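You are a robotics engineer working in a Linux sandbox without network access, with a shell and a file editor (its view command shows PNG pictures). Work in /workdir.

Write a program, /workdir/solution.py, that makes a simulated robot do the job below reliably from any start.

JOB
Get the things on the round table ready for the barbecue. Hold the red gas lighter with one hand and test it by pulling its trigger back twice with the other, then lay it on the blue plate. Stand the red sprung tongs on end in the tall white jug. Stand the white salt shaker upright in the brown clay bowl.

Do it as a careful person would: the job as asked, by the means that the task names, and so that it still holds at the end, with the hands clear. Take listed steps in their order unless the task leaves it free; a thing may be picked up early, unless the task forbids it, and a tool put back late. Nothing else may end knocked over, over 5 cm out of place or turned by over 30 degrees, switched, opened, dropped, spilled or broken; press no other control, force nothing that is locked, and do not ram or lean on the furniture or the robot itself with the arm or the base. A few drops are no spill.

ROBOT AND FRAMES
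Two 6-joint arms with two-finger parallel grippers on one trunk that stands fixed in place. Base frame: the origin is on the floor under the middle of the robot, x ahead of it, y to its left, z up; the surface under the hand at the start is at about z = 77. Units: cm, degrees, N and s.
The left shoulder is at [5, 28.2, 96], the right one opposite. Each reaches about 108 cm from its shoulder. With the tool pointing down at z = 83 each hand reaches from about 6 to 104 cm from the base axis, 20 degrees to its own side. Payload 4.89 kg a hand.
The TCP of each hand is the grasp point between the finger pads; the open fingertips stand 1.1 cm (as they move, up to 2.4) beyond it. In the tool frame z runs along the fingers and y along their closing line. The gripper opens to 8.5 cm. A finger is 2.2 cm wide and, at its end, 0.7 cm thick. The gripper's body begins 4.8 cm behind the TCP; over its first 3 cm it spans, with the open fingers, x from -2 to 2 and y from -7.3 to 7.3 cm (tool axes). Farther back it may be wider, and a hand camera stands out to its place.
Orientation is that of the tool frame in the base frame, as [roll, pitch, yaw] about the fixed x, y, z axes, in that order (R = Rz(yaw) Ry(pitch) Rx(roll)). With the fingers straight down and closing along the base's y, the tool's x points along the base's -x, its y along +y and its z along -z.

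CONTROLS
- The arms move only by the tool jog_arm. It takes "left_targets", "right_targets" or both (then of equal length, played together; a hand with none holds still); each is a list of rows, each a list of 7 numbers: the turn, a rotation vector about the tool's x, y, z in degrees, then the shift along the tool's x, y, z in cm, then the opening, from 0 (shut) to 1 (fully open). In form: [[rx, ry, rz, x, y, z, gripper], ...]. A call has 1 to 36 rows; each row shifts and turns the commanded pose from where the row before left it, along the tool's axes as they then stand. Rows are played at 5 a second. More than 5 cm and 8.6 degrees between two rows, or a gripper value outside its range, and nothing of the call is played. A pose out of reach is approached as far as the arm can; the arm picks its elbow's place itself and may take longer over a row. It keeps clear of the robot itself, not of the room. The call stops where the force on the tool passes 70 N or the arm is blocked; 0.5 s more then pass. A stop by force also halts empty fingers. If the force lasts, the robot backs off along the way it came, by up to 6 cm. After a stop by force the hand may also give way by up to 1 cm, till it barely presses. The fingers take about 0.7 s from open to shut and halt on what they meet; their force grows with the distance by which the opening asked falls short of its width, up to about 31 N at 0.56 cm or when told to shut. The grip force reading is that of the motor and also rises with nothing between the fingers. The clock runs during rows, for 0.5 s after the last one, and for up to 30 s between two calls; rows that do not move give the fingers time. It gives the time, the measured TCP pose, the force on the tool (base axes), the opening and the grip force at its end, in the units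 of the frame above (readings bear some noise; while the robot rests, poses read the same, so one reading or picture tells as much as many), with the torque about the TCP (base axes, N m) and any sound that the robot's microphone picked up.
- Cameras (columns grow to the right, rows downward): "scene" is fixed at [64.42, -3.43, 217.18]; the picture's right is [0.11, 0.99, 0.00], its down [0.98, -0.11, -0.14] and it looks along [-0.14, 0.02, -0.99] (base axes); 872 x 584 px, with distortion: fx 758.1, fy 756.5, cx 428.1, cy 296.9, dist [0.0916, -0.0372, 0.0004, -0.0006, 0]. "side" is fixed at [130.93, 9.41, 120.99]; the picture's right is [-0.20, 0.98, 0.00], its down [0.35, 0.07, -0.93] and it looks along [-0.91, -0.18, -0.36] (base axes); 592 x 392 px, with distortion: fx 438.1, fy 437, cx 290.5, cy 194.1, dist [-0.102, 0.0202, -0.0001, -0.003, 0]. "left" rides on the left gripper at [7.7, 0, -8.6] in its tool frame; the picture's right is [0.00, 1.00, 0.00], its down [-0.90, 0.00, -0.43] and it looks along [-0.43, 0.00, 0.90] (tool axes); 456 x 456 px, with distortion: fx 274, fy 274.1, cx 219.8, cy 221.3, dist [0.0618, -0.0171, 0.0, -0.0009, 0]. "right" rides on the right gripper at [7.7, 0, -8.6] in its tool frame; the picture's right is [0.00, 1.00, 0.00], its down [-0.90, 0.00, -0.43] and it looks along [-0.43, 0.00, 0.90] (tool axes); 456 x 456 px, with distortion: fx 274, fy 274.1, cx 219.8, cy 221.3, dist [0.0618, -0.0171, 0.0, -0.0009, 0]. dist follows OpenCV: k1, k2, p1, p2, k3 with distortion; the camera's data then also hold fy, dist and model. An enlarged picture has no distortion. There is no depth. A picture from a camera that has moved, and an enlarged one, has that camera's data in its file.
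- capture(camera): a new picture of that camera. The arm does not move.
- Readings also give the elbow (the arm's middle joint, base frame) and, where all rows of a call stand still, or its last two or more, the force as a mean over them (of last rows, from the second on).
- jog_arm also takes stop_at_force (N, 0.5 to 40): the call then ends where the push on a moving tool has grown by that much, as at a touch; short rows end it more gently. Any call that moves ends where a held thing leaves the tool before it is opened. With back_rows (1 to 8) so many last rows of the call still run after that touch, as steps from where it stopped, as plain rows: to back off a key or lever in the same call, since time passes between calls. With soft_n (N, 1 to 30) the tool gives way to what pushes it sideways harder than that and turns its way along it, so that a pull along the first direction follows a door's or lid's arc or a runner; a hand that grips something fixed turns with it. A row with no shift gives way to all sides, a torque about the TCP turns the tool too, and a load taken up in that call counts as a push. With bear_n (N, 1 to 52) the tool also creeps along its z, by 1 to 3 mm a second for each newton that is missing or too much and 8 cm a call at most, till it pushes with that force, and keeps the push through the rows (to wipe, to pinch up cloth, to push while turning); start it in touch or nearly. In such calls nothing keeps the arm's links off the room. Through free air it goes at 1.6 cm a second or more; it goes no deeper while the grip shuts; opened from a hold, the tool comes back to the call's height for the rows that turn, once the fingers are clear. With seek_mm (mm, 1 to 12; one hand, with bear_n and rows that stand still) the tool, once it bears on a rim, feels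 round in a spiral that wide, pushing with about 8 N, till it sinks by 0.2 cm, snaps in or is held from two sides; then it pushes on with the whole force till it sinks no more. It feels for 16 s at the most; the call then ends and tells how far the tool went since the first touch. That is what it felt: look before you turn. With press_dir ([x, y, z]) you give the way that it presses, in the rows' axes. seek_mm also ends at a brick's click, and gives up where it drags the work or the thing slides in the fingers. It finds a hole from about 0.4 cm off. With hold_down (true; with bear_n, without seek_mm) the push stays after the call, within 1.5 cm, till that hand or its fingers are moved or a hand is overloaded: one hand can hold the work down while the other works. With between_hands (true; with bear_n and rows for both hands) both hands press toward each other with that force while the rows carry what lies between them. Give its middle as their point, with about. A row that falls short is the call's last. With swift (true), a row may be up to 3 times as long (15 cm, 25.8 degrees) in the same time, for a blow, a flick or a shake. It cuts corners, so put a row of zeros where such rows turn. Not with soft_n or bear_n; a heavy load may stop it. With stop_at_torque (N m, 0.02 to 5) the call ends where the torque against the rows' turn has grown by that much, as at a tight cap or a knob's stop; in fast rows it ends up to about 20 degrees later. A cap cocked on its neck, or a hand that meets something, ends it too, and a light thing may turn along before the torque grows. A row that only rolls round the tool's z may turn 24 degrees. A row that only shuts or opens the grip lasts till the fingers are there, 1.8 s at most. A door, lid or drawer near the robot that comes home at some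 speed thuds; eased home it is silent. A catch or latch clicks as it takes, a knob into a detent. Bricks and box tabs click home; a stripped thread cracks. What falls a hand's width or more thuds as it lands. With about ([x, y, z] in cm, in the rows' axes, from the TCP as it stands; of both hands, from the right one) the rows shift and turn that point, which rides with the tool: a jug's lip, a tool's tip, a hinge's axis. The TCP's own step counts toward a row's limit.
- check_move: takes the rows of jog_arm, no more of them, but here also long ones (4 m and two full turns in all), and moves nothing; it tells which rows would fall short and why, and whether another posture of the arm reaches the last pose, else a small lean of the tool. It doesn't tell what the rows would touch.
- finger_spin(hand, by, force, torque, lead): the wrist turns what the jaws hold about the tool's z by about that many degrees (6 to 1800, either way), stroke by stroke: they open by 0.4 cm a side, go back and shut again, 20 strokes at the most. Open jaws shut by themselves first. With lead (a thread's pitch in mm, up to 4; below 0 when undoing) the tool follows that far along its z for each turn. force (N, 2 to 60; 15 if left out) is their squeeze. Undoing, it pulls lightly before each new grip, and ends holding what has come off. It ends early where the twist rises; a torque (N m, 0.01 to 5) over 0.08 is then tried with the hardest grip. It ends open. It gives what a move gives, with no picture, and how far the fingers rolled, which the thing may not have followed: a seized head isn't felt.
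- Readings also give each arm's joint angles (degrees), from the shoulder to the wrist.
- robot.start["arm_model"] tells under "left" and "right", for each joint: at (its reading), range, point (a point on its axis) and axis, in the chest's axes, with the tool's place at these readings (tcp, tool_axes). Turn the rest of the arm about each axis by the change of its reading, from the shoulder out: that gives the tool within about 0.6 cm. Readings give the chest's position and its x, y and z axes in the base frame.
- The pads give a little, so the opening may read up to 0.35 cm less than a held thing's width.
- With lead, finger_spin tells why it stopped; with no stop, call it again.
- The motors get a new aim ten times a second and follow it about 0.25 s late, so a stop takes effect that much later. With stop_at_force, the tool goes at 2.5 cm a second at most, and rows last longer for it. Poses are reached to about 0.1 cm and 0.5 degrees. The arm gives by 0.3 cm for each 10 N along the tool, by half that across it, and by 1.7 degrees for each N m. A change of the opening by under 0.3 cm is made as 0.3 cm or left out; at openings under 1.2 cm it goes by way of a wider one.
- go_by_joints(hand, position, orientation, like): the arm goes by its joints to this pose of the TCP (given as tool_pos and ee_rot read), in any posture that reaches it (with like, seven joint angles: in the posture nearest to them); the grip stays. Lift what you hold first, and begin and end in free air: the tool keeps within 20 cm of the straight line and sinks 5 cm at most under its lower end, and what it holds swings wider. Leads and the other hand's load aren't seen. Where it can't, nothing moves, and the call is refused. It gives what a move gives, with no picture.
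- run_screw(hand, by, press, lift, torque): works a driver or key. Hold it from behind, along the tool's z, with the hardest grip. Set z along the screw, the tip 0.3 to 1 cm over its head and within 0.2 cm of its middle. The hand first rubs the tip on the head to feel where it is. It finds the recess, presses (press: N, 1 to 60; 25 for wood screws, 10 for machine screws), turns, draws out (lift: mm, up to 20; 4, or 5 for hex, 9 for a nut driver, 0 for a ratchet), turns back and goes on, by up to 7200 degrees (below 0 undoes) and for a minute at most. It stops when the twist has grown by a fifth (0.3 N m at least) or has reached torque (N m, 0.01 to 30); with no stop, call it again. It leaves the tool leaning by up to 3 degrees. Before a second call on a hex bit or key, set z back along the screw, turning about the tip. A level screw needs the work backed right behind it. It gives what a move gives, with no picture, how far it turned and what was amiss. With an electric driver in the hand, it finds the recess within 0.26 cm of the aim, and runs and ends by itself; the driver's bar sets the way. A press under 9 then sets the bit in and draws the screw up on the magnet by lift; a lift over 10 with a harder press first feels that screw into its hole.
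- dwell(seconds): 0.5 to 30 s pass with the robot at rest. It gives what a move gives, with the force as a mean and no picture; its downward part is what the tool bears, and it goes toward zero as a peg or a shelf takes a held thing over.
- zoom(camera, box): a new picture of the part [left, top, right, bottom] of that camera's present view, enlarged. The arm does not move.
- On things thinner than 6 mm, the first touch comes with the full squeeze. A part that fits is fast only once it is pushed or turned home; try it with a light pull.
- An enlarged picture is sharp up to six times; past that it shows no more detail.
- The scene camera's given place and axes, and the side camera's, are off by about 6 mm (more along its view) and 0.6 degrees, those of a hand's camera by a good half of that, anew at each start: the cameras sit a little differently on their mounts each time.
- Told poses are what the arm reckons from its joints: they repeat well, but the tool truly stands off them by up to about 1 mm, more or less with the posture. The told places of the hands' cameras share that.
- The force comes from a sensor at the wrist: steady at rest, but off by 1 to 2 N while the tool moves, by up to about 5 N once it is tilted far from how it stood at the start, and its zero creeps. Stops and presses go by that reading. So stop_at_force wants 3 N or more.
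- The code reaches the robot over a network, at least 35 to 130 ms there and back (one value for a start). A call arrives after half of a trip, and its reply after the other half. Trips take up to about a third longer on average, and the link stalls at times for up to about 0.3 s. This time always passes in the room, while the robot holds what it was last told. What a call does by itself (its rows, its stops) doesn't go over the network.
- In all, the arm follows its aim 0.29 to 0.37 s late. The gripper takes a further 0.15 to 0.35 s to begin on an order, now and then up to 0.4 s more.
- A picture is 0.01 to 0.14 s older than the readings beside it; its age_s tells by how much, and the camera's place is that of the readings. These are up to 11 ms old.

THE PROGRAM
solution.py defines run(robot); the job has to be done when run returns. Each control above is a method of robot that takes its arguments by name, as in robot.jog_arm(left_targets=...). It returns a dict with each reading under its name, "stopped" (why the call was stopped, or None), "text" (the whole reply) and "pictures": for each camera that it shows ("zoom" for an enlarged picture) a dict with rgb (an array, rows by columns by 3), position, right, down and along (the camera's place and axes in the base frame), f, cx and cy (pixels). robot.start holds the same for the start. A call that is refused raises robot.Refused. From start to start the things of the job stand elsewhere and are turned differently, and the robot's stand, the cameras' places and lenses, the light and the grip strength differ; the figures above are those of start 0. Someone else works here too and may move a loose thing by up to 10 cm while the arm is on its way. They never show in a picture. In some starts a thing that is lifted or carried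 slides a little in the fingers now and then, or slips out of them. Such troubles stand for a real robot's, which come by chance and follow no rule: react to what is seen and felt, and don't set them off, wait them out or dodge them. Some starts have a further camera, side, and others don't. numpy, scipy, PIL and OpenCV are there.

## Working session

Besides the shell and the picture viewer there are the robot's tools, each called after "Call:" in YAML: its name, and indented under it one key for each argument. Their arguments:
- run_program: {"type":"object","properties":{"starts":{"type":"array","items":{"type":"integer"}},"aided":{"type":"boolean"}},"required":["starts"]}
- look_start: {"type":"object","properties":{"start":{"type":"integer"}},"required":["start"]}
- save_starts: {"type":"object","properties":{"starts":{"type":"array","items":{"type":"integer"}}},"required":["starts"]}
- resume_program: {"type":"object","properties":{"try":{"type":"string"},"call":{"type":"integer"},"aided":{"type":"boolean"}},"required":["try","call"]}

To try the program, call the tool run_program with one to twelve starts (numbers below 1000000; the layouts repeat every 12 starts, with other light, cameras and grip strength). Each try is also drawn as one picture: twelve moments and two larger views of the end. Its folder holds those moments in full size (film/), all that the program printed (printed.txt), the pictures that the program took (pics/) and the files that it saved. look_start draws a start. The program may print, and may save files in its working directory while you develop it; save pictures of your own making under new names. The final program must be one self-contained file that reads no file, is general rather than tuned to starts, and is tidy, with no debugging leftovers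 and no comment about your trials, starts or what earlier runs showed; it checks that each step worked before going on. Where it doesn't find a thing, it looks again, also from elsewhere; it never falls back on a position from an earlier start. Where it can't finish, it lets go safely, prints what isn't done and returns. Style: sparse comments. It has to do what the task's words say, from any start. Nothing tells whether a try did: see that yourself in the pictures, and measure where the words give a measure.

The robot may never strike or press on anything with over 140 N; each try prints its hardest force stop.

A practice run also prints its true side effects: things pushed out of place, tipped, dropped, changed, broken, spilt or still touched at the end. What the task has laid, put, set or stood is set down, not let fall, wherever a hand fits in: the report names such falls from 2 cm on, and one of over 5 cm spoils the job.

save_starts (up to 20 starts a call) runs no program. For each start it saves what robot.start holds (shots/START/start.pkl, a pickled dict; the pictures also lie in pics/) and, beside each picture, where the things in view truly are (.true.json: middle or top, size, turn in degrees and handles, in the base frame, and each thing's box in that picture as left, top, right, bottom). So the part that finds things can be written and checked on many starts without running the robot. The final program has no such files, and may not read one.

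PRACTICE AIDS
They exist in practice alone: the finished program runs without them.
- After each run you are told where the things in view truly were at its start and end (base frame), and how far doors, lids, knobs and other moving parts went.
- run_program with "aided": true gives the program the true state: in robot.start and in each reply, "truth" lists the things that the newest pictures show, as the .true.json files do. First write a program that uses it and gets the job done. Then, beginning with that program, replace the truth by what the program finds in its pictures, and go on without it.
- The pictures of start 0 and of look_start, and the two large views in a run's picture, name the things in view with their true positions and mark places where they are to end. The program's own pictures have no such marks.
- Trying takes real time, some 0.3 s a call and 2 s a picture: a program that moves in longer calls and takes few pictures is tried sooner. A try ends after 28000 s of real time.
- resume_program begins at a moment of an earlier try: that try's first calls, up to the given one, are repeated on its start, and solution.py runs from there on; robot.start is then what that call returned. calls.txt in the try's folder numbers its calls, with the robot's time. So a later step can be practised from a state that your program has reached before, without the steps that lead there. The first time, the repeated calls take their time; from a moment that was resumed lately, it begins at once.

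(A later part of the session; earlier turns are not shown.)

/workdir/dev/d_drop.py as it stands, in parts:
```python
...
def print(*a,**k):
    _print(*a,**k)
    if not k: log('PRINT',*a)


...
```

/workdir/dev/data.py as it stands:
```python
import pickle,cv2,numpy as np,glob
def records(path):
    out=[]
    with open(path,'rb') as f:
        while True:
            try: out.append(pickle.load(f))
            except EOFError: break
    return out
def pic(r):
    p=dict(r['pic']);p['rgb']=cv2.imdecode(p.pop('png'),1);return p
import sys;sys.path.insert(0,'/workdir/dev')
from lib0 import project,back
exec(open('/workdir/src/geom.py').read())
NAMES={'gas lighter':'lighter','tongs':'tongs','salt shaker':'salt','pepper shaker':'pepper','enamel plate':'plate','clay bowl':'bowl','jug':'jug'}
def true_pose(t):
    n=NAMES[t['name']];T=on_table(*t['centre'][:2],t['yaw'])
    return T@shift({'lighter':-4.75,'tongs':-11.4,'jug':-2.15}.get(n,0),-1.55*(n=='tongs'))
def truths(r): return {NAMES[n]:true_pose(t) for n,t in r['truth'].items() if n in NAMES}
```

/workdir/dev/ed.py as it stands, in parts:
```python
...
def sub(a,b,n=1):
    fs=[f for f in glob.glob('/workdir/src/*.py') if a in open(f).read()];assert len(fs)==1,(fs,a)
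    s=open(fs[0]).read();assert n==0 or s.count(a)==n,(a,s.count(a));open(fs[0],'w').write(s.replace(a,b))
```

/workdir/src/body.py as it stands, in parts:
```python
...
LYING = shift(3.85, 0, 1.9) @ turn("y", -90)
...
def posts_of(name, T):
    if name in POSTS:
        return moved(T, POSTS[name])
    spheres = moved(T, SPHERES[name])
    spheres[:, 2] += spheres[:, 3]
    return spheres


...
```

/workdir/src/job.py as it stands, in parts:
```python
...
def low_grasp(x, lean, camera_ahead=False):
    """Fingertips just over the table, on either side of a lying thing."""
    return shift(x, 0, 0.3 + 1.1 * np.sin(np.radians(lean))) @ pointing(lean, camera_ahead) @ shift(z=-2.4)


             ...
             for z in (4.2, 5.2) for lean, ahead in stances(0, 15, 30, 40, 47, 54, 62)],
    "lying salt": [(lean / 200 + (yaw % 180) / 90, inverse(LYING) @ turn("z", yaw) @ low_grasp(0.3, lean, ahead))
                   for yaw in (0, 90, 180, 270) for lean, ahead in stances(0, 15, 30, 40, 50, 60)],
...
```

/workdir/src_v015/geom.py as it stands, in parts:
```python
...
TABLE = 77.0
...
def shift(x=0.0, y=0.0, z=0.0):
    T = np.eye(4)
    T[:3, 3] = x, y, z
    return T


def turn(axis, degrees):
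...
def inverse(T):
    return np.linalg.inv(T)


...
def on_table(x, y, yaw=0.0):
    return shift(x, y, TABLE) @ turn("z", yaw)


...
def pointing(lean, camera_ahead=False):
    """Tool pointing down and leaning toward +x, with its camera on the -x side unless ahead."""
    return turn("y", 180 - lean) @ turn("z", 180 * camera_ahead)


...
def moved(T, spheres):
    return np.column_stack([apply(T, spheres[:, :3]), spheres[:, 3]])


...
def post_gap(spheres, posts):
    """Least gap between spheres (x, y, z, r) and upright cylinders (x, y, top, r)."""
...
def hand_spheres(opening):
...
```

```bash
cd /workdir && cat src/eyes.py && cat dev/mc.py
```

```text
# ---------------------------------------------------------------- looking

SURE = {"plate": 0.25, "bowl": 0.35, "jug": 0.35, "lighter": 0.65, "tongs": 0.5, "salt": 0.33, "pepper": 0.33}
SURE_LYING = 0.74
MIDDLE = {"plate": (0, 0, 2), "bowl": (0, 0, 6), "jug": (0, 0, 16), "lighter": (0, 0, 2), "tongs": (11, 0, 1.5),
          "salt": (0, 0, 5)}
SIGHT = shift(7.7, 0, -8.6) @ turn("y", -20)


class Eyes(Body):
    """Keeps track of where the things are."""

    def __init__(self, robot):
        super().__init__(robot)
        self.mounts = dict.fromkeys(HANDS, (0.5, np.zeros(3)))
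        self.handled = set()
        self.table = np.array([80.0, 0.0])
        self.clutter = np.array([(*self.table, TABLE + JUG_HEIGHT, 70)])

    def view(self, camera):
        picture, offset = self.robot.capture(camera=camera)["pictures"][camera], 0.0
        if camera in HANDS:
            tool = self.pose(camera)
            if self.mounts[camera][0] < 0.85 and self.opening(camera) > FULL_OPEN - 0.1:
                self.mounts[camera] = max(self.mounts[camera], mount_error(View(picture), tool), key=lambda m: m[0])
            offset = tool[:3, :3] @ self.mounts[camera][1]
        return View(picture, np.vstack([self.spheres(hand, load=False) for hand in HANDS]), offset)

    def make_room(self, hand):
        if OTHER[hand] not in self.loads:
            self.park(OTHER[hand])

    def vantages(self, hand, target, tilt, distance, bearings=None, skip=(), other=None):
        """Tool poses from which the camera sees the target, the best first; `tilt` is from straight down."""
        arm, room = self.arms[hand], self.gauge(hand, other=other)
        here, posts = arm.joints(self.pose(hand)), self.posts(skip)
        other = self.spheres(OTHER[hand], load=False)
        if bearings is None:
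            bearings = [(bearing(target - arm.base) + off, abs(off) / 100) for off in (0, -35, 35, -70, 70)]
        options = []
        for (yaw, cost), more, far, ahead in itertools.product(bearings, (0, -12, 12, 24), (1, 1.25, 1.6), (False, True)):
            eye = shift(*target) @ turn("z", yaw) @ pointing(tilt + more, ahead) @ shift(z=-distance * far)
            q = arm.joints(eye @ inverse(SIGHT))
            if q is not None:
                travel = 0 if here is None else abs(q - here).max() / 400
                options.append((cost + abs(more) / 30 + 2 * (far - 1) + travel, len(options), eye))
        chosen = []
        for _, _, eye in sorted(options):
            line = np.array(chain(eye[:3, 3], target + 7 * -eye[:3, 2], 1.5, 12))
            if all(np.linalg.norm(eye[:3, 3] - place) > 14 for place in chosen) and room(eye @ inverse(SIGHT)) > 2 \
                    and post_gap(line, posts) > 0 and sphere_gap(line[:-1], other) > 0:
                chosen.append(eye[:3, 3])
                yield eye @ inverse(SIGHT)

    def views_of(self, hand, target, tilt, distance, count, **options):
        """Views of the target from up to so many sides, taken one by one."""
        for T in itertools.islice(self.vantages(hand, target, tilt, distance, **options), count + 2):
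            path = self.route(hand, T)
            if path is not None:
                self.follow(hand, path)
                yield self.view(hand)
                count -= 1
                if not count:
                    return

    def overviews(self):
        """Views that together cover the table, taken one by one."""
        free = [hand for hand in HANDS if hand not in self.loads]
        for hand in free:
            self.park(hand)
        yield self.view("scene")
        for hand in free:
            for x, y, tilt in ((-15, 22, 15), (18, 24, 40), (20, -8, 35)):
                self.make_room(hand)
                aim = np.array([*self.table + (x, -y * self.arms[hand].mirror[1]), TABLE])
                yield from self.views_of(hand, aim, tilt, 52, 1, skip=list(self.things))

    def spot(self, view, name, centre, reach):
        """Score and pose of the thing in a view; the pose is None unless it is sure."""
        if name in RADIUS:
            score, T = find_rim(view, name, centre, reach)
        elif name in RED_PARTS:
            score, T = find_red(view, name, centre, reach)
            if T is not None and "plate" in self.things and within(T[:3, 3], self.things["plate"][:3, 3], 8):
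                score, T = fit_lying([view], name, shift(z=PLATE_FLOOR) @ T)
        else:
            vessels = [(self.things[n][:3, 3], RADIUS[n] + 1) for n in RADIUS
                       if n in self.things and not (n == "bowl" and name in self.handled)]
            found = [(score, T) for score, T, kind in find_shakers(view, centre, reach)
                     if kind == name and not any(within(T[:3, 3], *vessel) for vessel in vessels)]
            score, T = max(found, key=lambda f: f[0], default=(0.0, None))
            if score < SURE[name] and name in self.handled:
                score, T = find_lying_shaker(view, centre, reach)
                score *= score > SURE_LYING
        if score < SURE[name] or not within(T[:3, 3], self.table, RADIUS["table"] + 3):
            return score, None
        return score, with_handle([view], T) if name == "jug" else T

    def notice(self, name, T):
        """Take a new pose of a thing on trust; the jug's handle is hard to see, so it stays unless the jug has moved."""
        if name == "jug" and name in self.things and apart(T, self.things[name])[0] < 2.5:
            T[:3, :3] = self.things[name][:3, :3]
        self.things[name] = T

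    def survey(self):
        """Find the table and all that is on it."""
        views = []
        for hand in HANDS:
            self.view(hand)
            self.park(hand)
        for view in self.overviews():
            views.append(view)
            if len(views) == 1:
                self.table = find_rim(view, "table", self.table, 45)[1][:2, 3]
        for name in SURE:
            found = [self.spot(view, name, self.table, RADIUS["table"]) for view in views]
            found = [(score * (1 if i else 0.7), T) for i, (score, T) in enumerate(found) if T is not None]

            def support(candidate):
                return candidate[0] + sum(score for score, T in found if apart(T, candidate[1])[0] < 3.5)
            if found:
                self.things[name] = max(found, key=support)[1]
        if "jug" in self.things:
            self.things["jug"] = with_handle(views, self.things["jug"])
        self.clutter = find_clutter(views, self.table, self.posts())

    def nearest_hands(self, name):
        return sorted((hand for hand in HANDS if hand not in self.loads),
                      key=lambda hand: np.linalg.norm(self.things[name][:3, 3] - self.arms[hand].base))

    def close_look(self, name, hand=None):
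        middle = apply(self.things[name], MIDDLE[name])
        hand = hand or self.nearest_hands(name)[0]
        self.make_room(hand)
        for view in self.views_of(hand, middle, 33 if name == "salt" else 12, 28 if name == "jug" else 35, 2, skip=[name]):
            T = self.spot(view, name, middle, 13)[1]
            if T is not None:
                self.notice(name, T)
                return True
        return False

    def inspect(self, name):
        """Find out, from above and from both sides, how a red thing has come to lie."""
        hand, T, views = self.nearest_hands(name)[0], self.things[name], []
        self.make_room(hand)
        for tilt, side in ((10, 0), (48, 90), (48, -90)):
            bearings = [(heading(T) + side + off, abs(off) / 60) for off in (0, -25, 25, -50, 50)] if side else None
            views += self.views_of(hand, apply(T, MIDDLE[name]), tilt, 32, 1, bearings=bearings, skip=[name])
        if views:
            self.things[name] = fit_fallen(views, name, T)

    def locate(self, name, hand=None):
        """Fix a thing's pose by a close look, searching the table if it isn't where it was."""
        if name in self.things and self.close_look(name, hand):
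            return
        self.things.pop(name, None)
        for view in self.overviews():
            T = self.spot(view, name, self.table, RADIUS["table"])[1]
            if T is not None:
                self.things[name] = T
                if self.close_look(name):
                    return
                del self.things[name]
        raise Setback(f"the {name} is nowhere to be seen")
exec(open('/workdir/dev/ld.py').read())
import time,io,contextlib
LAY={}
for n in range(12):
    R=records(f'/workdir/runs/014_start{n}/data.pkl' if n>1 else f'/workdir/runs/011_start{n}/data.pkl');r=[x for x in R if x['things']][0];LAY[n]=(r['things'],r['clutter'],r['table'])
class Kin:
    Refused=RuntimeError
    def __init__(s,n):
        s.start={k:v for k,v in Fake(n).start.items() if k!='pictures'};s.now=dict(s.start);s.job=None;s.rows=0
    def jog_arm(s,**kw):
        j=s.job;hand='left' if 'left_targets' in kw else 'right';T=j.pose(hand);now=dict(s.now,stopped=None,heard='click' if kw.get('back_rows') else None)
        for row in kw[hand+'_targets']:
            D=shift(*row[3:6]);D[:3,:3]=Rotation.from_rotvec(row[:3],degrees=True).as_matrix();N=T@D;q=j.arms[hand].joints(N);s.rows+=1
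            if q is not None and Arm.slack(q)>-1: T=N
        now[hand+'_tool_pos']=T[:3,3];now[hand+'_ee_rot']=Rotation.from_matrix(T[:3,:3]).as_euler('xyz',degrees=True);now[hand+'_joint angles']=np.insert(j.arms[hand].joints(T),2,0)
        o=row[6]*8.5
        if o==0:
            if hand in j.loads: o=width_in(*j.loads[hand])
            elif not j.loads and T[2,3]<TABLE+8 and j.current in j.things: o=width_in(j.current,inverse(j.things[j.current])@T)
        now[hand+'_opening']=o;s.now=now;return now
class Sim(Job):
    def view(s,c): return None
    def spot(s,v,name,c,r): return 1,s.things.get(name,s.last.get(name)).copy()
    def still_there(s,h,n): return True
    def refit(s,*a): return True
    def inspect(s,n): pass
    def pick(s,n): s.current=n;return Job.pick(s,n)
    def put_aside(s,h): Job.put_aside(s,h);print('(aside)')
    def lower(s,hand,goal): s.slide(hand,goal);return 0
    def locate(s,name,hand=None):
        s.last=dict(s.things);Job.locate(s,name,hand)
    def in_place(s,name):
        vessel=VESSEL[name];hand=s.nearest_hands(vessel)[0];s.make_room(hand)
        return any(True for _ in s.views_of(hand,apply(s.things[vessel],MIDDLE[vessel]),25,38,3,skip=[name,vessel,'standing tongs']))
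def layout(seed):
    rng=np.random.default_rng(seed);n=seed%12;things,clutter,table=LAY[n];things={k:T.copy() for k,T in things.items()};note=[]
    for name in rng.choice(['lighter','tongs','salt','plate','bowl','jug'],2,replace=False):
        for _ in range(50):
            a=rng.uniform(0,360);d=rng.uniform(4,10);spin=rng.uniform(-180,180) if rng.random()<.3 else rng.uniform(-20,20)
            m=shift(*apply(things[name],MIDDLE[name]))
            T=shift(d*np.cos(np.radians(a)),d*np.sin(np.radians(a)))@m@turn('z',0 if name=='salt' else spin)@inverse(m)@things[name]
            me=posts_of(name,T);oth=np.vstack([clutter]+[posts_of(k,P) for k,P in things.items() if k!=name])
            gap=(np.hypot(me[:,None,0]-oth[:,0],me[:,None,1]-oth[:,1])-me[:,None,3]-oth[:,3]).min()
            inside=any(within(me,things[k][:3,3],RADIUS[k]).any() for k in('plate','bowl','jug') if k!=name)
            if gap>2 and not inside and within(me,table,54).all() and not(name=='salt' and min(np.hypot(T[0,3]-6,T[1,3]-y) for y in(42,-42))>107): things[name]=T;note.append(str(name));break
    return n,things,clutter,table,note
def clear(name,T,things,clutter,table,need):
    me=posts_of(name,T);oth=np.vstack([clutter]+[posts_of(k,P) for k,P in things.items() if k!=name])
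    gap=(np.hypot(me[:,None,0]-oth[:,0],me[:,None,1]-oth[:,1])-me[:,None,3]-oth[:,3]).min()
    return gap>need and not any(within(me,things[k][:3,3],RADIUS[k]).any() for k in('plate','bowl','jug') if k!=name) and within(me,table,55).all()
def tumbled(seed,name):
    rng=np.random.default_rng(seed);n=seed%12;things,clutter,table=LAY[n];things={k:T.copy() for k,T in things.items()}
    while True:
        p=things[name][:2,3]+rng.normal(0,7 if name=='salt' else 4,2)-(2*(name=='salt'),0);k=rng.integers(1,len(RESTS[name]))
        T=on_table(*p,rng.uniform(0,360) if name=='salt' else heading(things[name])+rng.normal(0,30))@RESTS[name][k]
        if clear(name,T,things,clutter,table,-1.0): break
    things[name]=T;return n,things,clutter,table,[int(k),p.round().tolist(),round(min(np.hypot(p[0]-6,p[1]-y) for y in(42,-42)))]
def one(seed,mode=None):
    n,things,clutter,table,note=layout(seed) if mode is None else tumbled(seed,mode);k=Kin(n);j=Sim(k);k.job=j;j.current=None;j.last={}
    for h in HANDS: j.park(h)
    j.things,j.clutter,j.table=things,clutter,table;res=[];buf=io.StringIO();t=time.time()
    if mode=='salt': things.pop('tongs');things['standing tongs']=things['jug'];things['lighter']=things['plate']@SEATS['lighter'][0]
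    with contextlib.redirect_stdout(buf):
        for name in VESSEL if mode is None else [mode]:
            if name=='tongs': j.persist(j.clear_ahead)
            res.append(j.persist(j.bring,name) and (name!='lighter' or j.pulls()==2))
        j.regroup()
    return j,f"{seed} lay {n} {note} {'OK' if all(res) else 'FAIL '+str(res)} rows {k.rows} cpu {time.time()-t:.0f} "+buf.getvalue().replace('\n',' ').replace('Setback: ','')
if __name__=='__main__':
    for seed in range(int(sys.argv[1]),int(sys.argv[2])):
        try: print(one(seed,*sys.argv[3:])[1],flush=True)
        except Exception as e:
            import traceback;print(seed,'CRASH',traceback.format_exc()[-600:],flush=True)
```

```bash
cd /workdir && cat src/view.py
```

```text
# ---------------------------------------------------------------- pictures

BALL = np.array([p / np.linalg.norm(p) for p in np.array(list(itertools.product((-1, -0.4, 0.4, 1), repeat=3)))
                 if abs(p).max() == 1])


def ramp(values, low, high):
    return np.clip((values - low) / (high - low), 0, 1)


def blur(image, sigma):
    return cv2.GaussianBlur(image, (0, 0), sigma)


def match(image, kernel):
    return cv2.filter2D(image, -1, np.float32(kernel), borderType=cv2.BORDER_CONSTANT)


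def grid(centre, half, step, z):
    """Points of a level square; rows run along y and columns along x."""
    ticks = np.arange(-round(half / step), round(half / step) + 1) * step
    x, y = np.meshgrid(centre[0] + ticks, centre[1] + ticks)
    return np.dstack([x, y, np.full_like(x, z)])


def within(points, centre, reach):
    return np.hypot(points[..., 0] - centre[0], points[..., 1] - centre[1]) <= reach


def peaks(score, spacing, count):
    score = score.copy()
    for _ in range(count):
        i = np.unravel_index(score.argmax(), score.shape)
        yield score[i], i
        cv2.circle(score, i[::-1], int(spacing), 0, -1)


def climb(score, start, steps, rounds=4):
    """Pattern search for the best parameters, halving the steps in each round."""
    x, steps = np.array(start, float), np.array(steps, float)
    best, unit = score(x), np.eye(len(x))
    moves = [*unit, *-unit] + [a * u + b * v for u, v in itertools.combinations(unit, 2) for a in (-1, 1) for b in (-1, 1)]
    for _ in range(rounds):
        for _ in range(30):
            last = best
            for move in moves:
                value = score(x + move * steps)
                if value > best:
                    best, x = value, x + move * steps
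            if best == last:
                break
        steps = steps / 2
    return best, x


class View:
    """An undistorted picture with its colour maps; `clear` is 0 where the robot may be in the way."""

    def __init__(self, picture, robot_spheres=(), offset=0.0):
        self.position, self.f = np.add(picture["position"], offset), picture["f"]
        K = np.array([[self.f, 0, picture["cx"]], [0, picture.get("fy") or self.f, picture["cy"]], [0, 0, 1]])
        axes = np.array([picture[key] for key in ("right", "down", "along")], float)
        self.matrix = K @ np.column_stack([axes, -axes @ self.position])
        rgb = np.asarray(picture["rgb"], np.float32)
        self.shape = rgb.shape[:2]
        self.clear = np.ones(self.shape, np.float32)
        if picture.get("dist") is not None:
            rgb, self.clear = (cv2.undistort(i, K, np.array(picture["dist"], float)) for i in (rgb, self.clear))
            self.clear = np.float32(self.clear > 0.99)
        for *centre, radius in robot_spheres:
            if (centre - self.position) @ axes[2] > radius + 0.5:
                self.paint(self.clear, centre + 1.1 * radius * BALL, 0)
        r, g, b = cv2.split(rgb)
        self.white, self.green = rgb.min(axis=2), g
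        self.grey = np.log(rgb.mean(axis=2) + 15)
        self.red = (r - g - 1.5 * np.maximum(g - b - 0.05 * r, 0)) / np.minimum(18 + 1.5 * g, 50)
        self.tints = {
            "table": ramp(r - g, 2, 8) * ramp(g, 90, 60),
            "plate": ramp((b - r) / (b + 30), 0.08, 0.25),
            "bowl": ramp(r - b, 28, 42) * ramp(g - b, 2, 8) * ramp((r - g) / (abs(r - b) + 1), 0.45, 0.6),
            "jug": ramp(self.white, 40, 80) * ramp((g - r) / (g + 30), -0.06, -0.01) * ramp(g - b, -20, -10),
            "wood": ramp((g - b) / (g + 20), 0.15, 0.3),
            "pale": ramp(self.white, 50, 80) * ramp((g - r) / (g + 30), -0.07, -0.02),
        }

    def pixels(self, points):
        p = np.asarray(points) @ self.matrix[:, :3].T + self.matrix[:, 3]
        return np.where(p[..., 2:] > 0.5, p[..., :2] / np.maximum(p[..., 2:], 0.5), -1e4)

    def paint(self, image, points, value, origin=(0, 0)):
        """Fill the outline of a convex body."""
        uv = self.pixels(points)
        uv = uv[abs(uv).max(axis=1) < 5000]
        if len(uv) > 2:
            cv2.fillConvexPoly(image, cv2.convexHull(np.int32((uv - origin) * 16)), value, cv2.LINE_AA, 4)

    def sample(self, image, points):
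        uv = np.float32(self.pixels(points))
        return cv2.remap(image, uv.reshape(-1, *uv.shape[-2:]), None, cv2.INTER_LINEAR).reshape(uv.shape[:-1])

    def scale(self, point):
        """Pixels to a centimetre."""
        return self.f / np.linalg.norm(point - self.position)

    def tilt(self, points):
        """Angle between straight down and the line of sight."""
        sight = self.position - points
        return np.degrees(np.arccos(sight[..., 2] / np.linalg.norm(sight, axis=-1)))


def mount_error(view, tool):
    """How far a hand's camera sits off its told place, judged by the grey edges of the fully open pads."""
    rim = [(4.4, z, 1, 0) for z in np.linspace(-2.45, 0.9, 8)] + \
          [(4.95, z, -1, 0) for z in np.linspace(-2.45, -0.3, 8)] + \
          [(y, -2.65, 0, 1) for y in np.linspace(4.5, 4.85, 8)]
    rim = np.array([(1.1, s * y, z, 0, s * dy, dz) for s in (-1, 1) for y, z, dy, dz in rim])

    def contrast(offsets, width):
        points = rim[:, :3] - np.reshape(offsets, (-1, 1, 3))
        inner, outer = (view.sample(view.grey, apply(tool, points + s * width * rim[:, 3:])) for s in (1, -1))
        edges = np.tanh(2 * (inner - outer)).reshape(len(points), 6, 8).mean(axis=2)
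        return np.sort(edges, axis=1) @ [2, 2, 1, 1, 1, 1] / 8

    coarse = np.array(list(itertools.product(np.linspace(-1.2, 1.2, 21), repeat=3)))
    return climb(lambda offset: contrast(offset, 0.06)[0], coarse[contrast(coarse, 0.12).argmax()], [0.08] * 3)


# ---------------------------------------------------------------- finding round things

def roundness(view, points, radius):
    """How far the edges about each point of a level grid run along a circle of this radius."""
    step = points[0, 1, 0] - points[0, 0, 0]
    clear = cv2.erode(view.sample(view.clear, points), np.ones((5, 5)))
    grey = blur(view.sample(view.grey, points), 1.0)
    slope = cv2.Sobel(grey, -1, 1, 0) + 1j * cv2.Sobel(grey, -1, 0, 1)
    edges = clear * slope ** 2 / (abs(slope) ** 2 + 0.3 ** 2)
    offsets = grid((0, 0), radius + 4 * step, step, 0) @ (1, 1j, 0)
    circle = np.exp(-0.5 * ((abs(offsets) - radius) / (1.1 * step)) ** 2)
    circle /= circle.sum()
    along = circle * np.exp(2j * np.angle(offsets))
    agreement = match(edges.real, along.real) + match(edges.imag, along.imag)
    return np.maximum(agreement, 0) / np.maximum(match(clear, circle), 0.6)


def find_rim(view, name, centre, reach):
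    """Score and pose of the table, plate, bowl or jug: a level circle filled with its tint."""
    radius = RADIUS[name]
    step = max(radius / 50, 0.15)
    points = grid(centre, reach + radius + 1, step, TABLE + HEIGHT[name])
    clear = view.sample(view.clear, points)
    inside = abs(abs(grid((0, 0), radius, step, 0) @ (1, 1j, 0)) / radius - 0.83) < 0.14
    inside = inside / inside.sum()
    filled = match(view.sample(view.tints[name], points) * clear, inside) / np.maximum(match(clear, inside), 0.6)
    score, i = next(peaks(roundness(view, points, radius) * filled * within(points, centre, reach), 0, 1))
    return score, on_table(*points[i][:2])


def with_handle(views, jug):
    """The jug's pose, turned to where a bright bar stands out from it."""
    bar = np.array([(x, y, JUG_HEIGHT - 2.3) for y in (0, -1.7, 1.7) for x in np.linspace(6, 8.6, 6)])
    poses = [on_table(*jug[:2, 3], yaw) for yaw in range(0, 360, 4)]
    points, score = np.array([apply(T, bar) for T in poses]), 0
    for view in views:
        middle, left, right = np.split(view.sample(view.grey, points), 3, axis=1)
        ridge = np.tanh(2 * (middle - np.maximum(left, right))) * ramp(view.sample(view.white, points)[:, :6], 50, 90)
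        score = score + np.maximum(ridge.mean(axis=1), 0) * view.sample(view.clear, points).min(axis=1)
    return poses[np.argmax(score)]


def fit_shaker(view, foot, reach=0.3):
    """Score, pose and name of the upright shaker near `foot`: a flat top, a metal cone, a dark band, a tapered body."""
    T, cap = shift(*foot) @ turn("z", bearing(view.position - foot)), foot + (0, 0, 7)
    offsets = grid((0, 0), reach, 0.06, 0).reshape(-1, 1, 3)
    around, front, back, flanks = np.arange(0, 360, 22.5), np.arange(-60, 61, 20), np.arange(80, 281, 20), (-90, 90)
    w = max(0.13, 0.9 / view.scale(cap))

    def shade(radius, height, angles, image=view.grey):
        a = np.radians(angles)
        return view.sample(image, offsets + apply(T, np.column_stack([radius * np.cos(a), radius * np.sin(a), height + 0 * a])))

    def edge(inner, outer, angles):
        return np.tanh(2.5 * (shade(*inner, angles) - shade(*outer, angles)))

    cone = (1.58 - w, 6.9 + w)
    band = edge(cone, (1.58, 6.48), front).mean(axis=1)
    outline = abs(edge((0.78 - w, 7.72), (0.78 + w, 7.72 - w), around)).mean(axis=1)
    outline += abs(edge(cone, (1.58 + w, 6.9), back)).mean(axis=1)
    for radius, z in ((1.85, 1), (1.8, 2.5), (1.72, 4), (1.62, 5.5)):
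        outline += abs(edge((radius - 0.35, z), (radius + 0.3, z), flanks)).mean(axis=1) / 4
    i = np.argmax(outline + band)
    metal = ramp(shade(0.4, 7.72, around, view.white)[i].mean(), 50, 90) * ramp(shade(*cone, around, view.red)[i].mean(), 0.6, 0.3)
    score = outline[i] / 2 * np.sqrt(max(band[i], 0 if view.tilt(cap) > 14 else 0.6)) * metal
    body = np.median([shade(1.7, z, front)[i] for z in (3, 4, 5)])
    name = "salt" if body > max(np.median(shade(*cone, front)[i]) - 0.85, 4.0) else "pepper"
    return score * shade(1.58, 6.48, front, view.clear)[i].mean(), shift(*foot + offsets[i, 0]), name


def find_shakers(view, centre, reach, floor=0.0):
    points = grid(centre, reach + 2, 0.11, TABLE + floor + 6.9)
    top = cv2.dilate(roundness(view, points + (0, 0, 0.82), 0.75), np.ones((3, 3)))
    caps = np.sqrt(roundness(view, points, 1.57) * top) * within(points, centre, reach)
    for round_cap, i in peaks(caps, 9, 25):
        score, T, name = fit_shaker(view, points[i] - (0, 0, 6.9))
        yield round_cap * score, T, name


def lying_shaker(view, middles, yaw, width):
    """How well the edges fit a white shaker that lies about each of the middles, its foot toward the yaw."""
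    middles, axis = np.reshape(middles, (-1, 1, 3)), -turn("z", yaw)[:3, 0]
    side = np.cross(axis, view.position - middles)
    side /= np.linalg.norm(side, axis=2, keepdims=True)
    front = np.cross(side, axis)

    def shade(radius, z, angle, image=view.grey):
        radius, z, a = (np.reshape(v, (-1, 1)) for v in np.broadcast_arrays(radius, z, np.radians(angle)))
        return view.sample(image, middles + (z - 3.85) * axis + radius * (np.cos(a) * front + np.sin(a) * side))

    def edge(inner, outer):
        return np.tanh(2.5 * (shade(*inner) - shade(*outer))).mean(axis=1)

    z, arc = np.linspace(0.4, 5.6, 6), np.array([-60, -40, 40, 60])
    flanks = [edge((1.96 - 0.08 * z - width, z, a), (1.96 - 0.08 * z + width, z, a)) for a in (-90, 90)]
    foot = edge((1.9, width, arc / 1.5), (1.9, -width, arc / 1.5))
    cap = edge((1.5, 6 - width, arc), (1.5, 6 + width, arc))
    glint = edge((1.55, 6.45, arc / 5), (1.55, 6.45, arc))
    pale = (shade(1.7, z, 0, view.tints["pale"]) * shade(1.7, z, 0, view.clear)).mean(axis=1)
    return pale * ((0.35, 0.15, 0.15, 0.15) @ np.sort([*flanks, foot, cap], axis=0) + 0.2 * glint)


def fit_lying_shaker(view, T):
    x, y, z = apply(T, (0, 0, 3.85))
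    place = x, y, bearing(-T[:3, 2])
    for w in (0.4, max(0.15, 1 / view.scale(T[:3, 3]))):
        score, place = climb(lambda p: lying_shaker(view, (*p[:2], z), p[2], w)[0], place, (w, w, 20 * w), 2)
    return score, on_table(*place) @ LYING


def find_lying_shaker(view, centre, reach):
    points, yaws = grid(centre, reach, 0.4, TABLE + 1.9), range(0, 360, 15)
    pale = cv2.erode(view.sample(view.tints["pale"] * view.clear, points), np.ones((3, 3))) * within(points, centre, reach)
    scores = np.zeros((*pale.shape, len(yaws)))
    for row in np.flatnonzero(pale.max(axis=1) > 0.5):
        columns = pale[row] > 0.5
        scores[row, columns] = np.transpose([lying_shaker(view, points[row, columns], yaw, 0.5) for yaw in yaws])
    starts = [on_table(*points[i][:2], yaws[scores[i].argmax()]) for _, i in peaks(scores.max(axis=2), 8, 4)]
    return max((fit_lying_shaker(view, T @ end @ LYING) for T in starts for end in (np.eye(4), shift(1.7) @ turn("z", 180))),
               key=lambda fit: fit[0])


def find_clutter(views, table, known):
    """Posts for other things, low wooden or tall pale ones; unlike glare, they show in one place from all sides."""
    posts = []
    for tint, level, height, share in (("wood", 5, 6, 0.5), ("pale", 4, 12.5, 0.7)):
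        points = grid(table, RADIUS["table"], 0.5, TABLE + level)
        votes = seen = 0
        for view in views:
            clear = (view.sample(view.clear, points) > 0.99) & (view.tilt(points) < 65)
            tinted = cv2.morphologyEx(view.sample(view.tints[tint], points), cv2.MORPH_CLOSE, np.ones((7, 7)))
            votes, seen = votes + tinted * clear, seen + clear
        solid = within(points, table, RADIUS["table"] - 5) & (votes > share * seen + 0.4)
        for x, y, _, radius in known:
            solid &= ~within(points, (x, y), radius + 2)
        solid = cv2.morphologyEx(np.uint8(solid), cv2.MORPH_OPEN, np.ones((7, 7)))
        posts += [(x, y, TABLE + height, 2.0) for x, y, _ in points[::3, ::3][solid[::3, ::3] > 0]]
    return np.reshape(posts, (-1, 4))


# ---------------------------------------------------------------- finding red things

def box(x, y, z):
    return list(itertools.product(x, y, z))


def disc(x, radius, z):
    return np.array([(x + px, py, pz) for px, py, *_ in ring(radius, 0, 0, 12) for pz in z])


def tongs_parts(spread):
    def arm(side, outline):
        return np.array([(x, side * np.interp(x, (-1.5, TONGS_LENGTH), (0.62, spread)) + t, 1.5 + s * z)
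                         for x, z in outline for s in (-1, 1) for t in (-0.22, 0.22)])
    sleeve, paddle = [(0.4, 0.9), (14.4, 0.9)], [(19.4, 0.5), (21.8, 1.45), (23.4, 1.4), (TONGS_LENGTH, 0.5)]
    hinge = [disc(-1.55, 0.8, (2.4, 2.8)), disc(-1.55, 0.8, (0, 0.4)), disc(-2.85, 0.8, (1.15, 1.45))]
    return [arm(side, outline) for side in (-1, 1) for outline in (sleeve, paddle)] + hinge


RED_PARTS = {
    "lighter": [np.array(box((-4.5, 4.5), (-1.0, 1.0), (0.25, 1.95)) + box((-4.2, 4.2), (-1.3, 1.3), (0.25, 1.95))
                         + box((-4.2, 4.2), (-1.0, 1.0), (0, 2.2)))],
    "tongs": tongs_parts(3.45),
    "shut tongs": tongs_parts(0.25),
}
BUTTON = disc(TRIGGER[0], 0.65, (2.2, TRIGGER[2] - 0.05))


class Outline:
    """Compares the red parts of a thing, at poses near T, with what is red in a view."""

    def __init__(self, view, model, T):
        self.view, self.model = view, model
        points = apply(T, np.vstack(RED_PARTS[model]))
        uv = view.pixels((points[:, None] + 4 * BALL[::5]).reshape(-1, 3))
        low = np.clip(uv.min(axis=0), 0, np.subtract(view.shape[::-1], 2)).astype(int)
        high = np.clip(uv.max(axis=0), low + 2, view.shape[::-1]).astype(int)
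        self.origin, window = low, (slice(low[1], high[1]), slice(low[0], high[0]))
        self.red = ramp(view.red[window], 0.75, 1.25)
        self.weight = np.maximum(view.clear[window], self.red)
        self.evidence = (2 * self.red - 1) * self.weight

    def mask(self, T):
        mask = np.zeros(self.red.shape, np.uint8)
        for part in RED_PARTS[self.model]:
            self.view.paint(mask, apply(T, part), 255, self.origin)
        if self.model == "lighter" and apply(inverse(T), self.view.position)[2] > 2.2:
            self.view.paint(mask, apply(T, BUTTON), 0, self.origin)
        return mask / np.float32(255)

    def gain(self, T):
        return float(np.vdot(self.mask(T), self.evidence))

    def overlap(self, T):
        """Shared area over joint area, in and closely round the outline."""
        mask = self.mask(T)
        size = 2 * int(np.clip(0.8 * self.view.scale(T[:3, 3]), 2, 15)) + 1
        around = cv2.dilate(mask, np.ones((size, size))) * self.weight
        joint = (np.maximum(mask, self.red) * around).sum()
        return float((np.minimum(mask, self.red) * around).sum() / max(joint, 0.4 * mask.sum(), 20))


def fit_red(views, model, pose_at, steps):
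    """Overlaps and pose of the best fit among the poses pose_at(*parameters), sought from zero on."""
    start = np.zeros(len(steps))
    outlines = [Outline(view, model, pose_at(*start)) for view in views]
    T = pose_at(*climb(lambda x: sum(outline.gain(pose_at(*x)) for outline in outlines), start, steps)[1])
    return [outline.overlap(T) for outline in outlines], T


def fit_lying(views, model, T, propped=False):
    """Mean overlap and pose of a thing that lies near T; a propped one may also be raised and tilted."""
    middle = shift(*apply(T, np.vstack(RED_PARTS[model]).mean(axis=0)))

    def pose_at(x, y, yaw, z=0, pitch=0, roll=0):
        return middle @ shift(x, y, z) @ turn("z", yaw) @ turn("y", pitch) @ turn("x", roll) @ inverse(middle) @ T
    overlaps, fitted = fit_red(views, model, pose_at, (0.4, 0.4, 3) + propped * (0.4, 3, 3))
    return np.mean(overlaps), fitted


def wand_edges(view, T):
    """How clearly two straight edges run where the lighter's wand should be."""
    axis = apply(T, np.linspace((5.5, 0, 1.1), (13, 0, 1.1), 16))
    side = np.cross(T[:3, 0], view.position - axis[0])
    inner, outer = axis + np.reshape([-0.3, 0.3, -0.8, 0.8], (2, 2, 1, 1)) * side / np.linalg.norm(side)
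    return sum(abs(np.tanh(4 * (view.sample(image, inner) - view.sample(image, outer))).mean(axis=1)).mean()
               for image in (view.grey, view.red))


def fit_fallen(views, model, T):
    """The pose of a red thing that may lie on any of its faces, either way round, and partly on something else."""
    fits = []
    for yaw, rest, propped in itertools.product((0, 180)[:1 + (model == "lighter")], RESTS[model], (False, True)):
        score, fitted = fit_lying(views, model, T @ turn("z", yaw) @ rest, propped)
        if model == "lighter":
            score += 0.1 * np.mean([wand_edges(view, fitted) for view in views])
        fits.append((score - 0.025 * propped - 0.025 * toppled(rest), fitted))
    return max(fits, key=lambda fit: fit[0])[1]


def fit_held(views, model, T, tool):
    """Overlap and pose of a held thing that may have slid or swivelled between the pads."""
    pads = tool @ shift(z=1.0)

    def fit(guess):
        overlaps, fitted = fit_red(
            views, model, lambda x, z, a: pads @ shift(x, 0, z) @ turn("y", guess + a) @ inverse(pads) @ T, (0.4, 0.4, 4))
        return min(overlaps), fitted
    return max(map(fit, range(-72, 73, 12)), key=lambda found: found[0] - apart(found[1], T)[1] / 2000)


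def find_red(view, model, centre, reach):
    """Overlap and pose of the lighter or the tongs, lying near the centre."""
    step, parts = 0.3, RED_PARTS[model]
    low, high = np.vstack(parts).min(axis=0), np.vstack(parts).max(axis=0)
    middle, half = (low + high) / 2, int((high - low)[0] / 2 / step) + 8
    points = grid(centre, reach + half * step, step, TABLE + middle[2] + 0.5)
    red = blur(ramp(view.sample(view.red, points), 0.6, 1.5), 1.0)
    best, angle = np.zeros(red.shape), np.zeros(red.shape)
    for yaw in range(0, 360, 5 if model == "tongs" else 10):
        mask = np.zeros((2 * half + 1,) * 2, np.float32)
        for part in parts:
            uv = apply(turn("z", yaw), part - middle)[:, :2] / step + half
            cv2.fillConvexPoly(mask, cv2.convexHull(np.int32(uv * 16)), 1, cv2.LINE_8, 4)
        flank = cv2.dilate(mask, np.ones((11, 11))) - cv2.dilate(mask, np.ones((5, 5)))
        score = match(red, mask / mask.sum() - flank / flank.sum())
        angle[score > best] = yaw
        best = np.maximum(best, score)
    fits = [fit_lying([view], model, on_table(*points[i][:2], angle[i] + flip) @ shift(*-middle[:2]))
            for score, i in peaks(best * within(points, centre, reach), 4 / step, 3) if score > 0.2
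            for flip in (0, 180)]
    return max(fits, key=lambda fit: fit[0], default=(0.0, None))
```

```bash
cd /workdir && cat dev/ld.py && cat > /tmp/t1.py <<'E'
import sys;sys.argv=['x']
src=open('/workdir/dev/mc.py').read().split("if __name__")[0];exec(src)
bowl=posts_of('bowl',on_table(0,0))
for z in (4.2,5.2,6):
  print('standing',z,[(lean,ahead,round(post_gap(moved(on_table(0,0)@shift(z=.5)@shift(z=z)@pointing(lean,ahead)@shift(z=-.8),hand_spheres(6.5)),bowl),1)) for lean in (0,15,30,40,47,54,62) for ahead in (False,True)])
for x in (0.3,-0.7,-1.5):
  for lean in (0,15,30,40,45,50,55,60,70):
    for ahead in (False,True):
        g=inverse(LYING)@low_grasp(x,lean,ahead)
        s=moved(on_table(0,0)@LYING@g,hand_spheres(6.5));low=s[:,2]-s[:,3]-TABLE
        s2=moved(on_table(0,0)@g,hand_spheres(6.5));low2=s2[:,2]-s2[:,3]-TABLE
        print(x,lean,ahead,'table',low[:12].min().round(1),low[12:].min().round(1),'bowl',round(post_gap(moved(on_table(0,0)@shift(z=.5)@g,hand_spheres(6.5)),bowl),1),'upright on table',low2[12:].min().round(1))
E
python3 /tmp/t1.py | sed 's/np.float64//g'
```

```text
import sys;sys.path.insert(0,'/workdir/dev')
from data import *
for f in ('body','view','eyes','job'): exec(open(f'/workdir/src/{f}.py').read())
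np.set_printoptions(linewidth=200,suppress=True,precision=2)
class Fake:
    Refused=RuntimeError
    def __init__(s,n): s.start=pickle.load(open(f'/workdir/shots/{n if n<20 else n%12}/start.pkl','rb'))
_j={}
def state(r,n):
    if n not in _j: _j[n]=Job(Fake(n))
    j=_j[n];j.now=r['now'];j.loads=dict(r['loads']);j.things=dict(r['things']);j.mounts=dict(r['mounts']);j.clutter=r['clutter'];j.table=r['table'];return j
def view_of(r,n):
    j=state(r,n);j.robot.capture=lambda camera:{'pictures':{camera:pic(r)}}
    return j.view(r['camera'])
def show(ims,cols,out='/workdir/dev/a.png'):
    ims=[np.uint8(np.clip(i if i.ndim==3 else np.dstack([i]*3),0,255)) for i in ims]
    while len(ims)%cols: ims.append(ims[0]*0)
    cv2.imwrite(out,np.vstack([np.hstack(ims[i:i+cols]) for i in range(0,len(ims),cols)]))
def undist(r):
    p=pic(r);K=np.array([[p['f'],0,p['cx']],[0,p['fy'],p['cy']],[0,0,1]]);return cv2.undistort(p['rgb'],K,np.array(p['dist']))[...,::-1].copy()
def at_call(run,call): return [r for r in records(f'/workdir/runs/{run}/data.pkl') if r['call']==call][0]
standing 4.2 [(0, False, (1.0)), (0, True, (1.0)), (15, False, (1.0)), (15, True, (1.0)), (30, False, (0.7)), (30, True, (0.7)), (40, False, (0.2)), (40, True, (0.2)), (47, False, (-0.2)), (47, True, (-0.2)), (54, False, (-0.7)), (54, True, (-0.7)), (62, False, (-1.2)), (62, True, (-1.2))]
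standing 5.2 [(0, False, (1.6)), (0, True, (1.6)), (15, False, (1.5)), (15, True, (1.5)), (30, False, (1.5)), (30, True, (1.5)), (40, False, (1.1)), (40, True, (1.1)), (47, False, (0.8)), (47, True, (0.8)), (54, False, (0.3)), (54, True, (0.3)), (62, False, (-0.2)), (62, True, (-0.2))]
standing 6 [(0, False, (1.9)), (0, True, (1.9)), (15, False, (1.8)), (15, True, (1.8)), (30, False, (1.7)), (30, True, (1.7)), (40, False, (1.6)), (40, True, (1.6)), (47, False, (1.5)), (47, True, (1.5)), (54, False, (1.1)), (54, True, (1.1)), (62, False, (0.6)), (62, True, (0.6))]
0.3 0 False table 1.0 4.4 bowl -2.1 upright on table -2.3
0.3 0 True table 1.0 4.4 bowl -2.1 upright on table -7.0
0.3 15 False table 1.1 4.4 bowl -2.0 upright on table 0.8
0.3 15 True table 1.1 4.4 bowl -2.0 upright on table -3.5
0.3 30 False table 1.1 4.1 bowl -1.0 upright on table 4.1
0.3 30 True table 1.1 4.1 bowl -1.0 upright on table 0.4
0.3 40 False table 1.1 3.1 bowl -0.1 upright on table 5.5
0.3 40 True table 1.1 3.7 bowl -0.1 upright on table 3.1
0.3 45 False table 1.0 1.9 bowl 0.3 upright on table 5.9
0.3 45 True table 1.0 3.4 bowl 0.3 upright on table 4.4
0.3 50 False table 1.0 0.6 bowl 0.7 upright on table 6.2
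0.3 50 True table 1.0 3.1 bowl 0.7 upright on table 5.6
0.3 55 False table 0.9 -0.6 bowl 1.0 upright on table 6.5
0.3 55 True table 0.9 2.7 bowl 1.0 upright on table 6.5
0.3 60 False table 0.8 -1.9 bowl 1.4 upright on table 6.8
0.3 60 True table 0.8 1.8 bowl 1.4 upright on table 6.8
0.3 70 False table 0.7 -4.4 bowl 1.5 upright on table 7.3
0.3 70 True table 0.7 -0.3 bowl 1.5 upright on table 7.3
-0.7 0 False table 1.0 4.4 bowl -2.1 upright on table -1.3
-0.7 0 True table 1.0 4.4 bowl -2.1 upright on table -6.0
-0.7 15 False table 1.1 4.4 bowl -1.4 upright on table 1.8
-0.7 15 True table 1.1 4.4 bowl -1.4 upright on table -2.5
-0.7 30 False table 1.1 4.1 bowl 0.0 upright on table 5.1
-0.7 30 True table 1.1 4.1 bowl 0.0 upright on table 1.4
-0.7 40 False table 1.1 3.1 bowl 0.9 upright on table 6.5
-0.7 40 True table 1.1 3.7 bowl 0.9 upright on table 4.1
-0.7 45 False table 1.0 1.9 bowl 1.3 upright on table 6.9
-0.7 45 True table 1.0 3.4 bowl 1.3 upright on table 5.4
-0.7 50 False table 1.0 0.6 bowl 1.4 upright on table 7.2
-0.7 50 True table 1.0 3.1 bowl 1.4 upright on table 6.6
-0.7 55 False table 0.9 -0.6 bowl 1.5 upright on table 7.5
-0.7 55 True table 0.9 2.7 bowl 1.5 upright on table 7.5
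-0.7 60 False table 0.8 -1.9 bowl 1.6 upright on table 7.8
-0.7 60 True table 0.8 1.8 bowl 1.6 upright on table 7.8
-0.7 70 False table 0.7 -4.4 bowl 1.8 upright on table 8.3
-0.7 70 True table 0.7 -0.3 bowl 1.8 upright on table 8.3
-1.5 0 False table 1.0 4.4 bowl -2.1 upright on table -0.6
-1.5 0 True table 1.0 4.4 bowl -2.1 upright on table -5.2
-1.5 15 False table 1.1 4.4 bowl -0.6 upright on table 2.6
-1.5 15 True table 1.1 4.4 bowl -0.6 upright on table -1.7
-1.5 30 False table 1.1 4.1 bowl 0.8 upright on table 5.9
-1.5 30 True table 1.1 4.1 bowl 0.8 upright on table 2.2
-1.5 40 False table 1.1 3.1 bowl 1.5 upright on table 7.3
-1.5 40 True table 1.1 3.7 bowl 1.5 upright on table 4.9
-1.5 45 False table 1.0 1.9 bowl 1.7 upright on table 7.7
-1.5 45 True table 1.0 3.4 bowl 1.7 upright on table 6.2
-1.5 50 False table 1.0 0.6 bowl 1.8 upright on table 8.0
-1.5 50 True table 1.0 3.1 bowl 1.8 upright on table 7.4
-1.5 55 False table 0.9 -0.6 bowl 1.9 upright on table 8.3
-1.5 55 True table 0.9 2.7 bowl 1.9 upright on table 8.3
-1.5 60 False table 0.8 -1.9 bowl 2.0 upright on table 8.6
-1.5 60 True table 0.8 1.8 bowl 2.0 upright on table 8.6
-1.5 70 False table 0.7 -4.4 bowl 2.1 upright on table 9.1
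-1.5 70 True table 0.7 -0.3 bowl 2.1 upright on table 9.1
```

```bash
cd /workdir && cat dev/ed.py && python3 - <<'E'
exec(open('dev/ed.py').read())
sub('''turn("z", yaw) @ low_grasp(0.3, lean, ahead))''','''turn("z", yaw) @ low_grasp(0.4 if yaw else -0.7, lean, ahead))''')
E
sed -i 's/-(2\*(name==.salt.),0)/-(5*(name=="salt"),0)/' dev/mc.py; grep -n 'rng.normal(0,7' dev/mc.py
(python3 dev/mc.py 0 36 salt > /tmp/s1.txt &  python3 dev/mc.py 36 72 salt > /tmp/s2.txt; wait); cat /tmp/s1.txt /tmp/s2.txt | grep -c OK; cat /tmp/s1.txt /tmp/s2.txt | grep -v " OK " | cut -c1-230
```

```text
import glob
def sub(a,b,n=1):
    fs=[f for f in glob.glob('/workdir/src/*.py') if a in open(f).read()];assert len(fs)==1,(fs,a)
    s=open(fs[0]).read();assert n==0 or s.count(a)==n,(a,s.count(a));open(fs[0],'w').write(s.replace(a,b))
54:        p=things[name][:2,3]+rng.normal(0,7 if name=='salt' else 4,2)-(5*(name=="salt"),0);k=rng.integers(1,len(RESTS[name]))
54
3 lay 3 [1, [111.0, 39.0], 105] FAIL [False] rows 240 cpu 2 neither hand can get at the salt. neither hand can get at the salt. neither hand can get at the salt. neither hand can get at the salt. neither hand can get at the salt. 
9 lay 9 [1, [103.0, 12.0], 102] FAIL [False] rows 403 cpu 2 neither hand can get at the salt. neither hand can get at the salt. neither hand can get at the salt. neither hand can get at the salt. neither hand can get at the salt. 
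19 lay 7 [1, [96.0, -4.0], 98] FAIL [False] rows 226 cpu 2 neither hand can get at the salt. neither hand can get at the salt. neither hand can get at the salt. neither hand can get at the salt. neither hand can get at the salt. n
21 lay 9 [1, [101.0, 15.0], 99] FAIL [False] rows 403 cpu 2 neither hand can get at the salt. neither hand can get at the salt. neither hand can get at the salt. neither hand can get at the salt. neither hand can get at the salt. 
27 lay 3 [1, [105.0, 63.0], 101] FAIL [False] rows 240 cpu 2 neither hand can get at the salt. neither hand can get at the salt. neither hand can get at the salt. neither hand can get at the salt. neither hand can get at the salt.
30 lay 6 [1, [112.0, 20.0], 109] FAIL [False] rows 242 cpu 2 neither hand can get at the salt. neither hand can get at the salt. neither hand can get at the salt. neither hand can get at the salt. neither hand can get at the salt.
32 lay 8 [1, [107.0, 0.0], 109] FAIL [False] rows 242 cpu 2 neither hand can get at the salt. neither hand can get at the salt. neither hand can get at the salt. neither hand can get at the salt. neither hand can get at the salt. 
33 lay 9 [1, [101.0, 0.0], 104] FAIL [False] rows 403 cpu 2 neither hand can get at the salt. neither hand can get at the salt. neither hand can get at the salt. neither hand can get at the salt. neither hand can get at the salt. 
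35 lay 11 [1, [87.0, 1.0], 91] FAIL [False] rows 242 cpu 2 neither hand can get at the salt. neither hand can get at the salt. neither hand can get at the salt. neither hand can get at the salt. neither hand can get at the salt. n
38 lay 2 [1, [102.0, 7.0], 102] FAIL [False] rows 258 cpu 2 neither hand can get at the salt. neither hand can get at the salt. neither hand can get at the salt. neither hand can get at the salt. neither hand can get at the salt. 
42 lay 6 [1, [108.0, 1.0], 110] FAIL [False] rows 242 cpu 2 neither hand can get at the salt. neither hand can get at the salt. neither hand can get at the salt. neither hand can get at the salt. neither hand can get at the salt. 
43 lay 7 [1, [100.0, -7.0], 101] FAIL [False] rows 226 cpu 2 neither hand can get at the salt. neither hand can get at the salt. neither hand can get at the salt. neither hand can get at the salt. neither hand can get at the salt.
44 lay 8 [1, [110.0, -4.0], 111] FAIL [False] rows 242 cpu 2 neither hand can get at the salt. neither hand can get at the salt. neither hand can get at the salt. neither hand can get at the salt. neither hand can get at the salt.
45 lay 9 [1, [104.0, 3.0], 106] FAIL [False] rows 403 cpu 1 neither hand can get at the salt. neither hand can get at the salt. neither hand can get at the salt. neither hand can get at the salt. neither hand can get at the salt. 
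57 lay 9 [1, [101.0, 8.0], 101] FAIL [False] rows 403 cpu 2 neither hand can get at the salt. neither hand can get at the salt. neither hand can get at the salt. neither hand can get at the salt. neither hand can get at the salt. 
68 lay 8 [1, [113.0, 1.0], 115] FAIL [False] rows 242 cpu 2 neither hand can get at the salt. neither hand can get at the salt. neither hand can get at the salt. neither hand can get at the salt. neither hand can get at the salt. 
69 lay 9 [1, [104.0, 7.0], 104] FAIL [False] rows 403 cpu 2 neither hand can get at the salt. neither hand can get at the salt. neither hand can get at the salt. neither hand can get at the salt. neither hand can get at the salt. 
70 lay 10 [1, [106.0, -65.0], 102] FAIL [False] rows 241 cpu 2 neither hand can get at the salt. neither hand can get at the salt. neither hand can get at the salt. neither hand can get at the salt. neither hand can get at the sal
```

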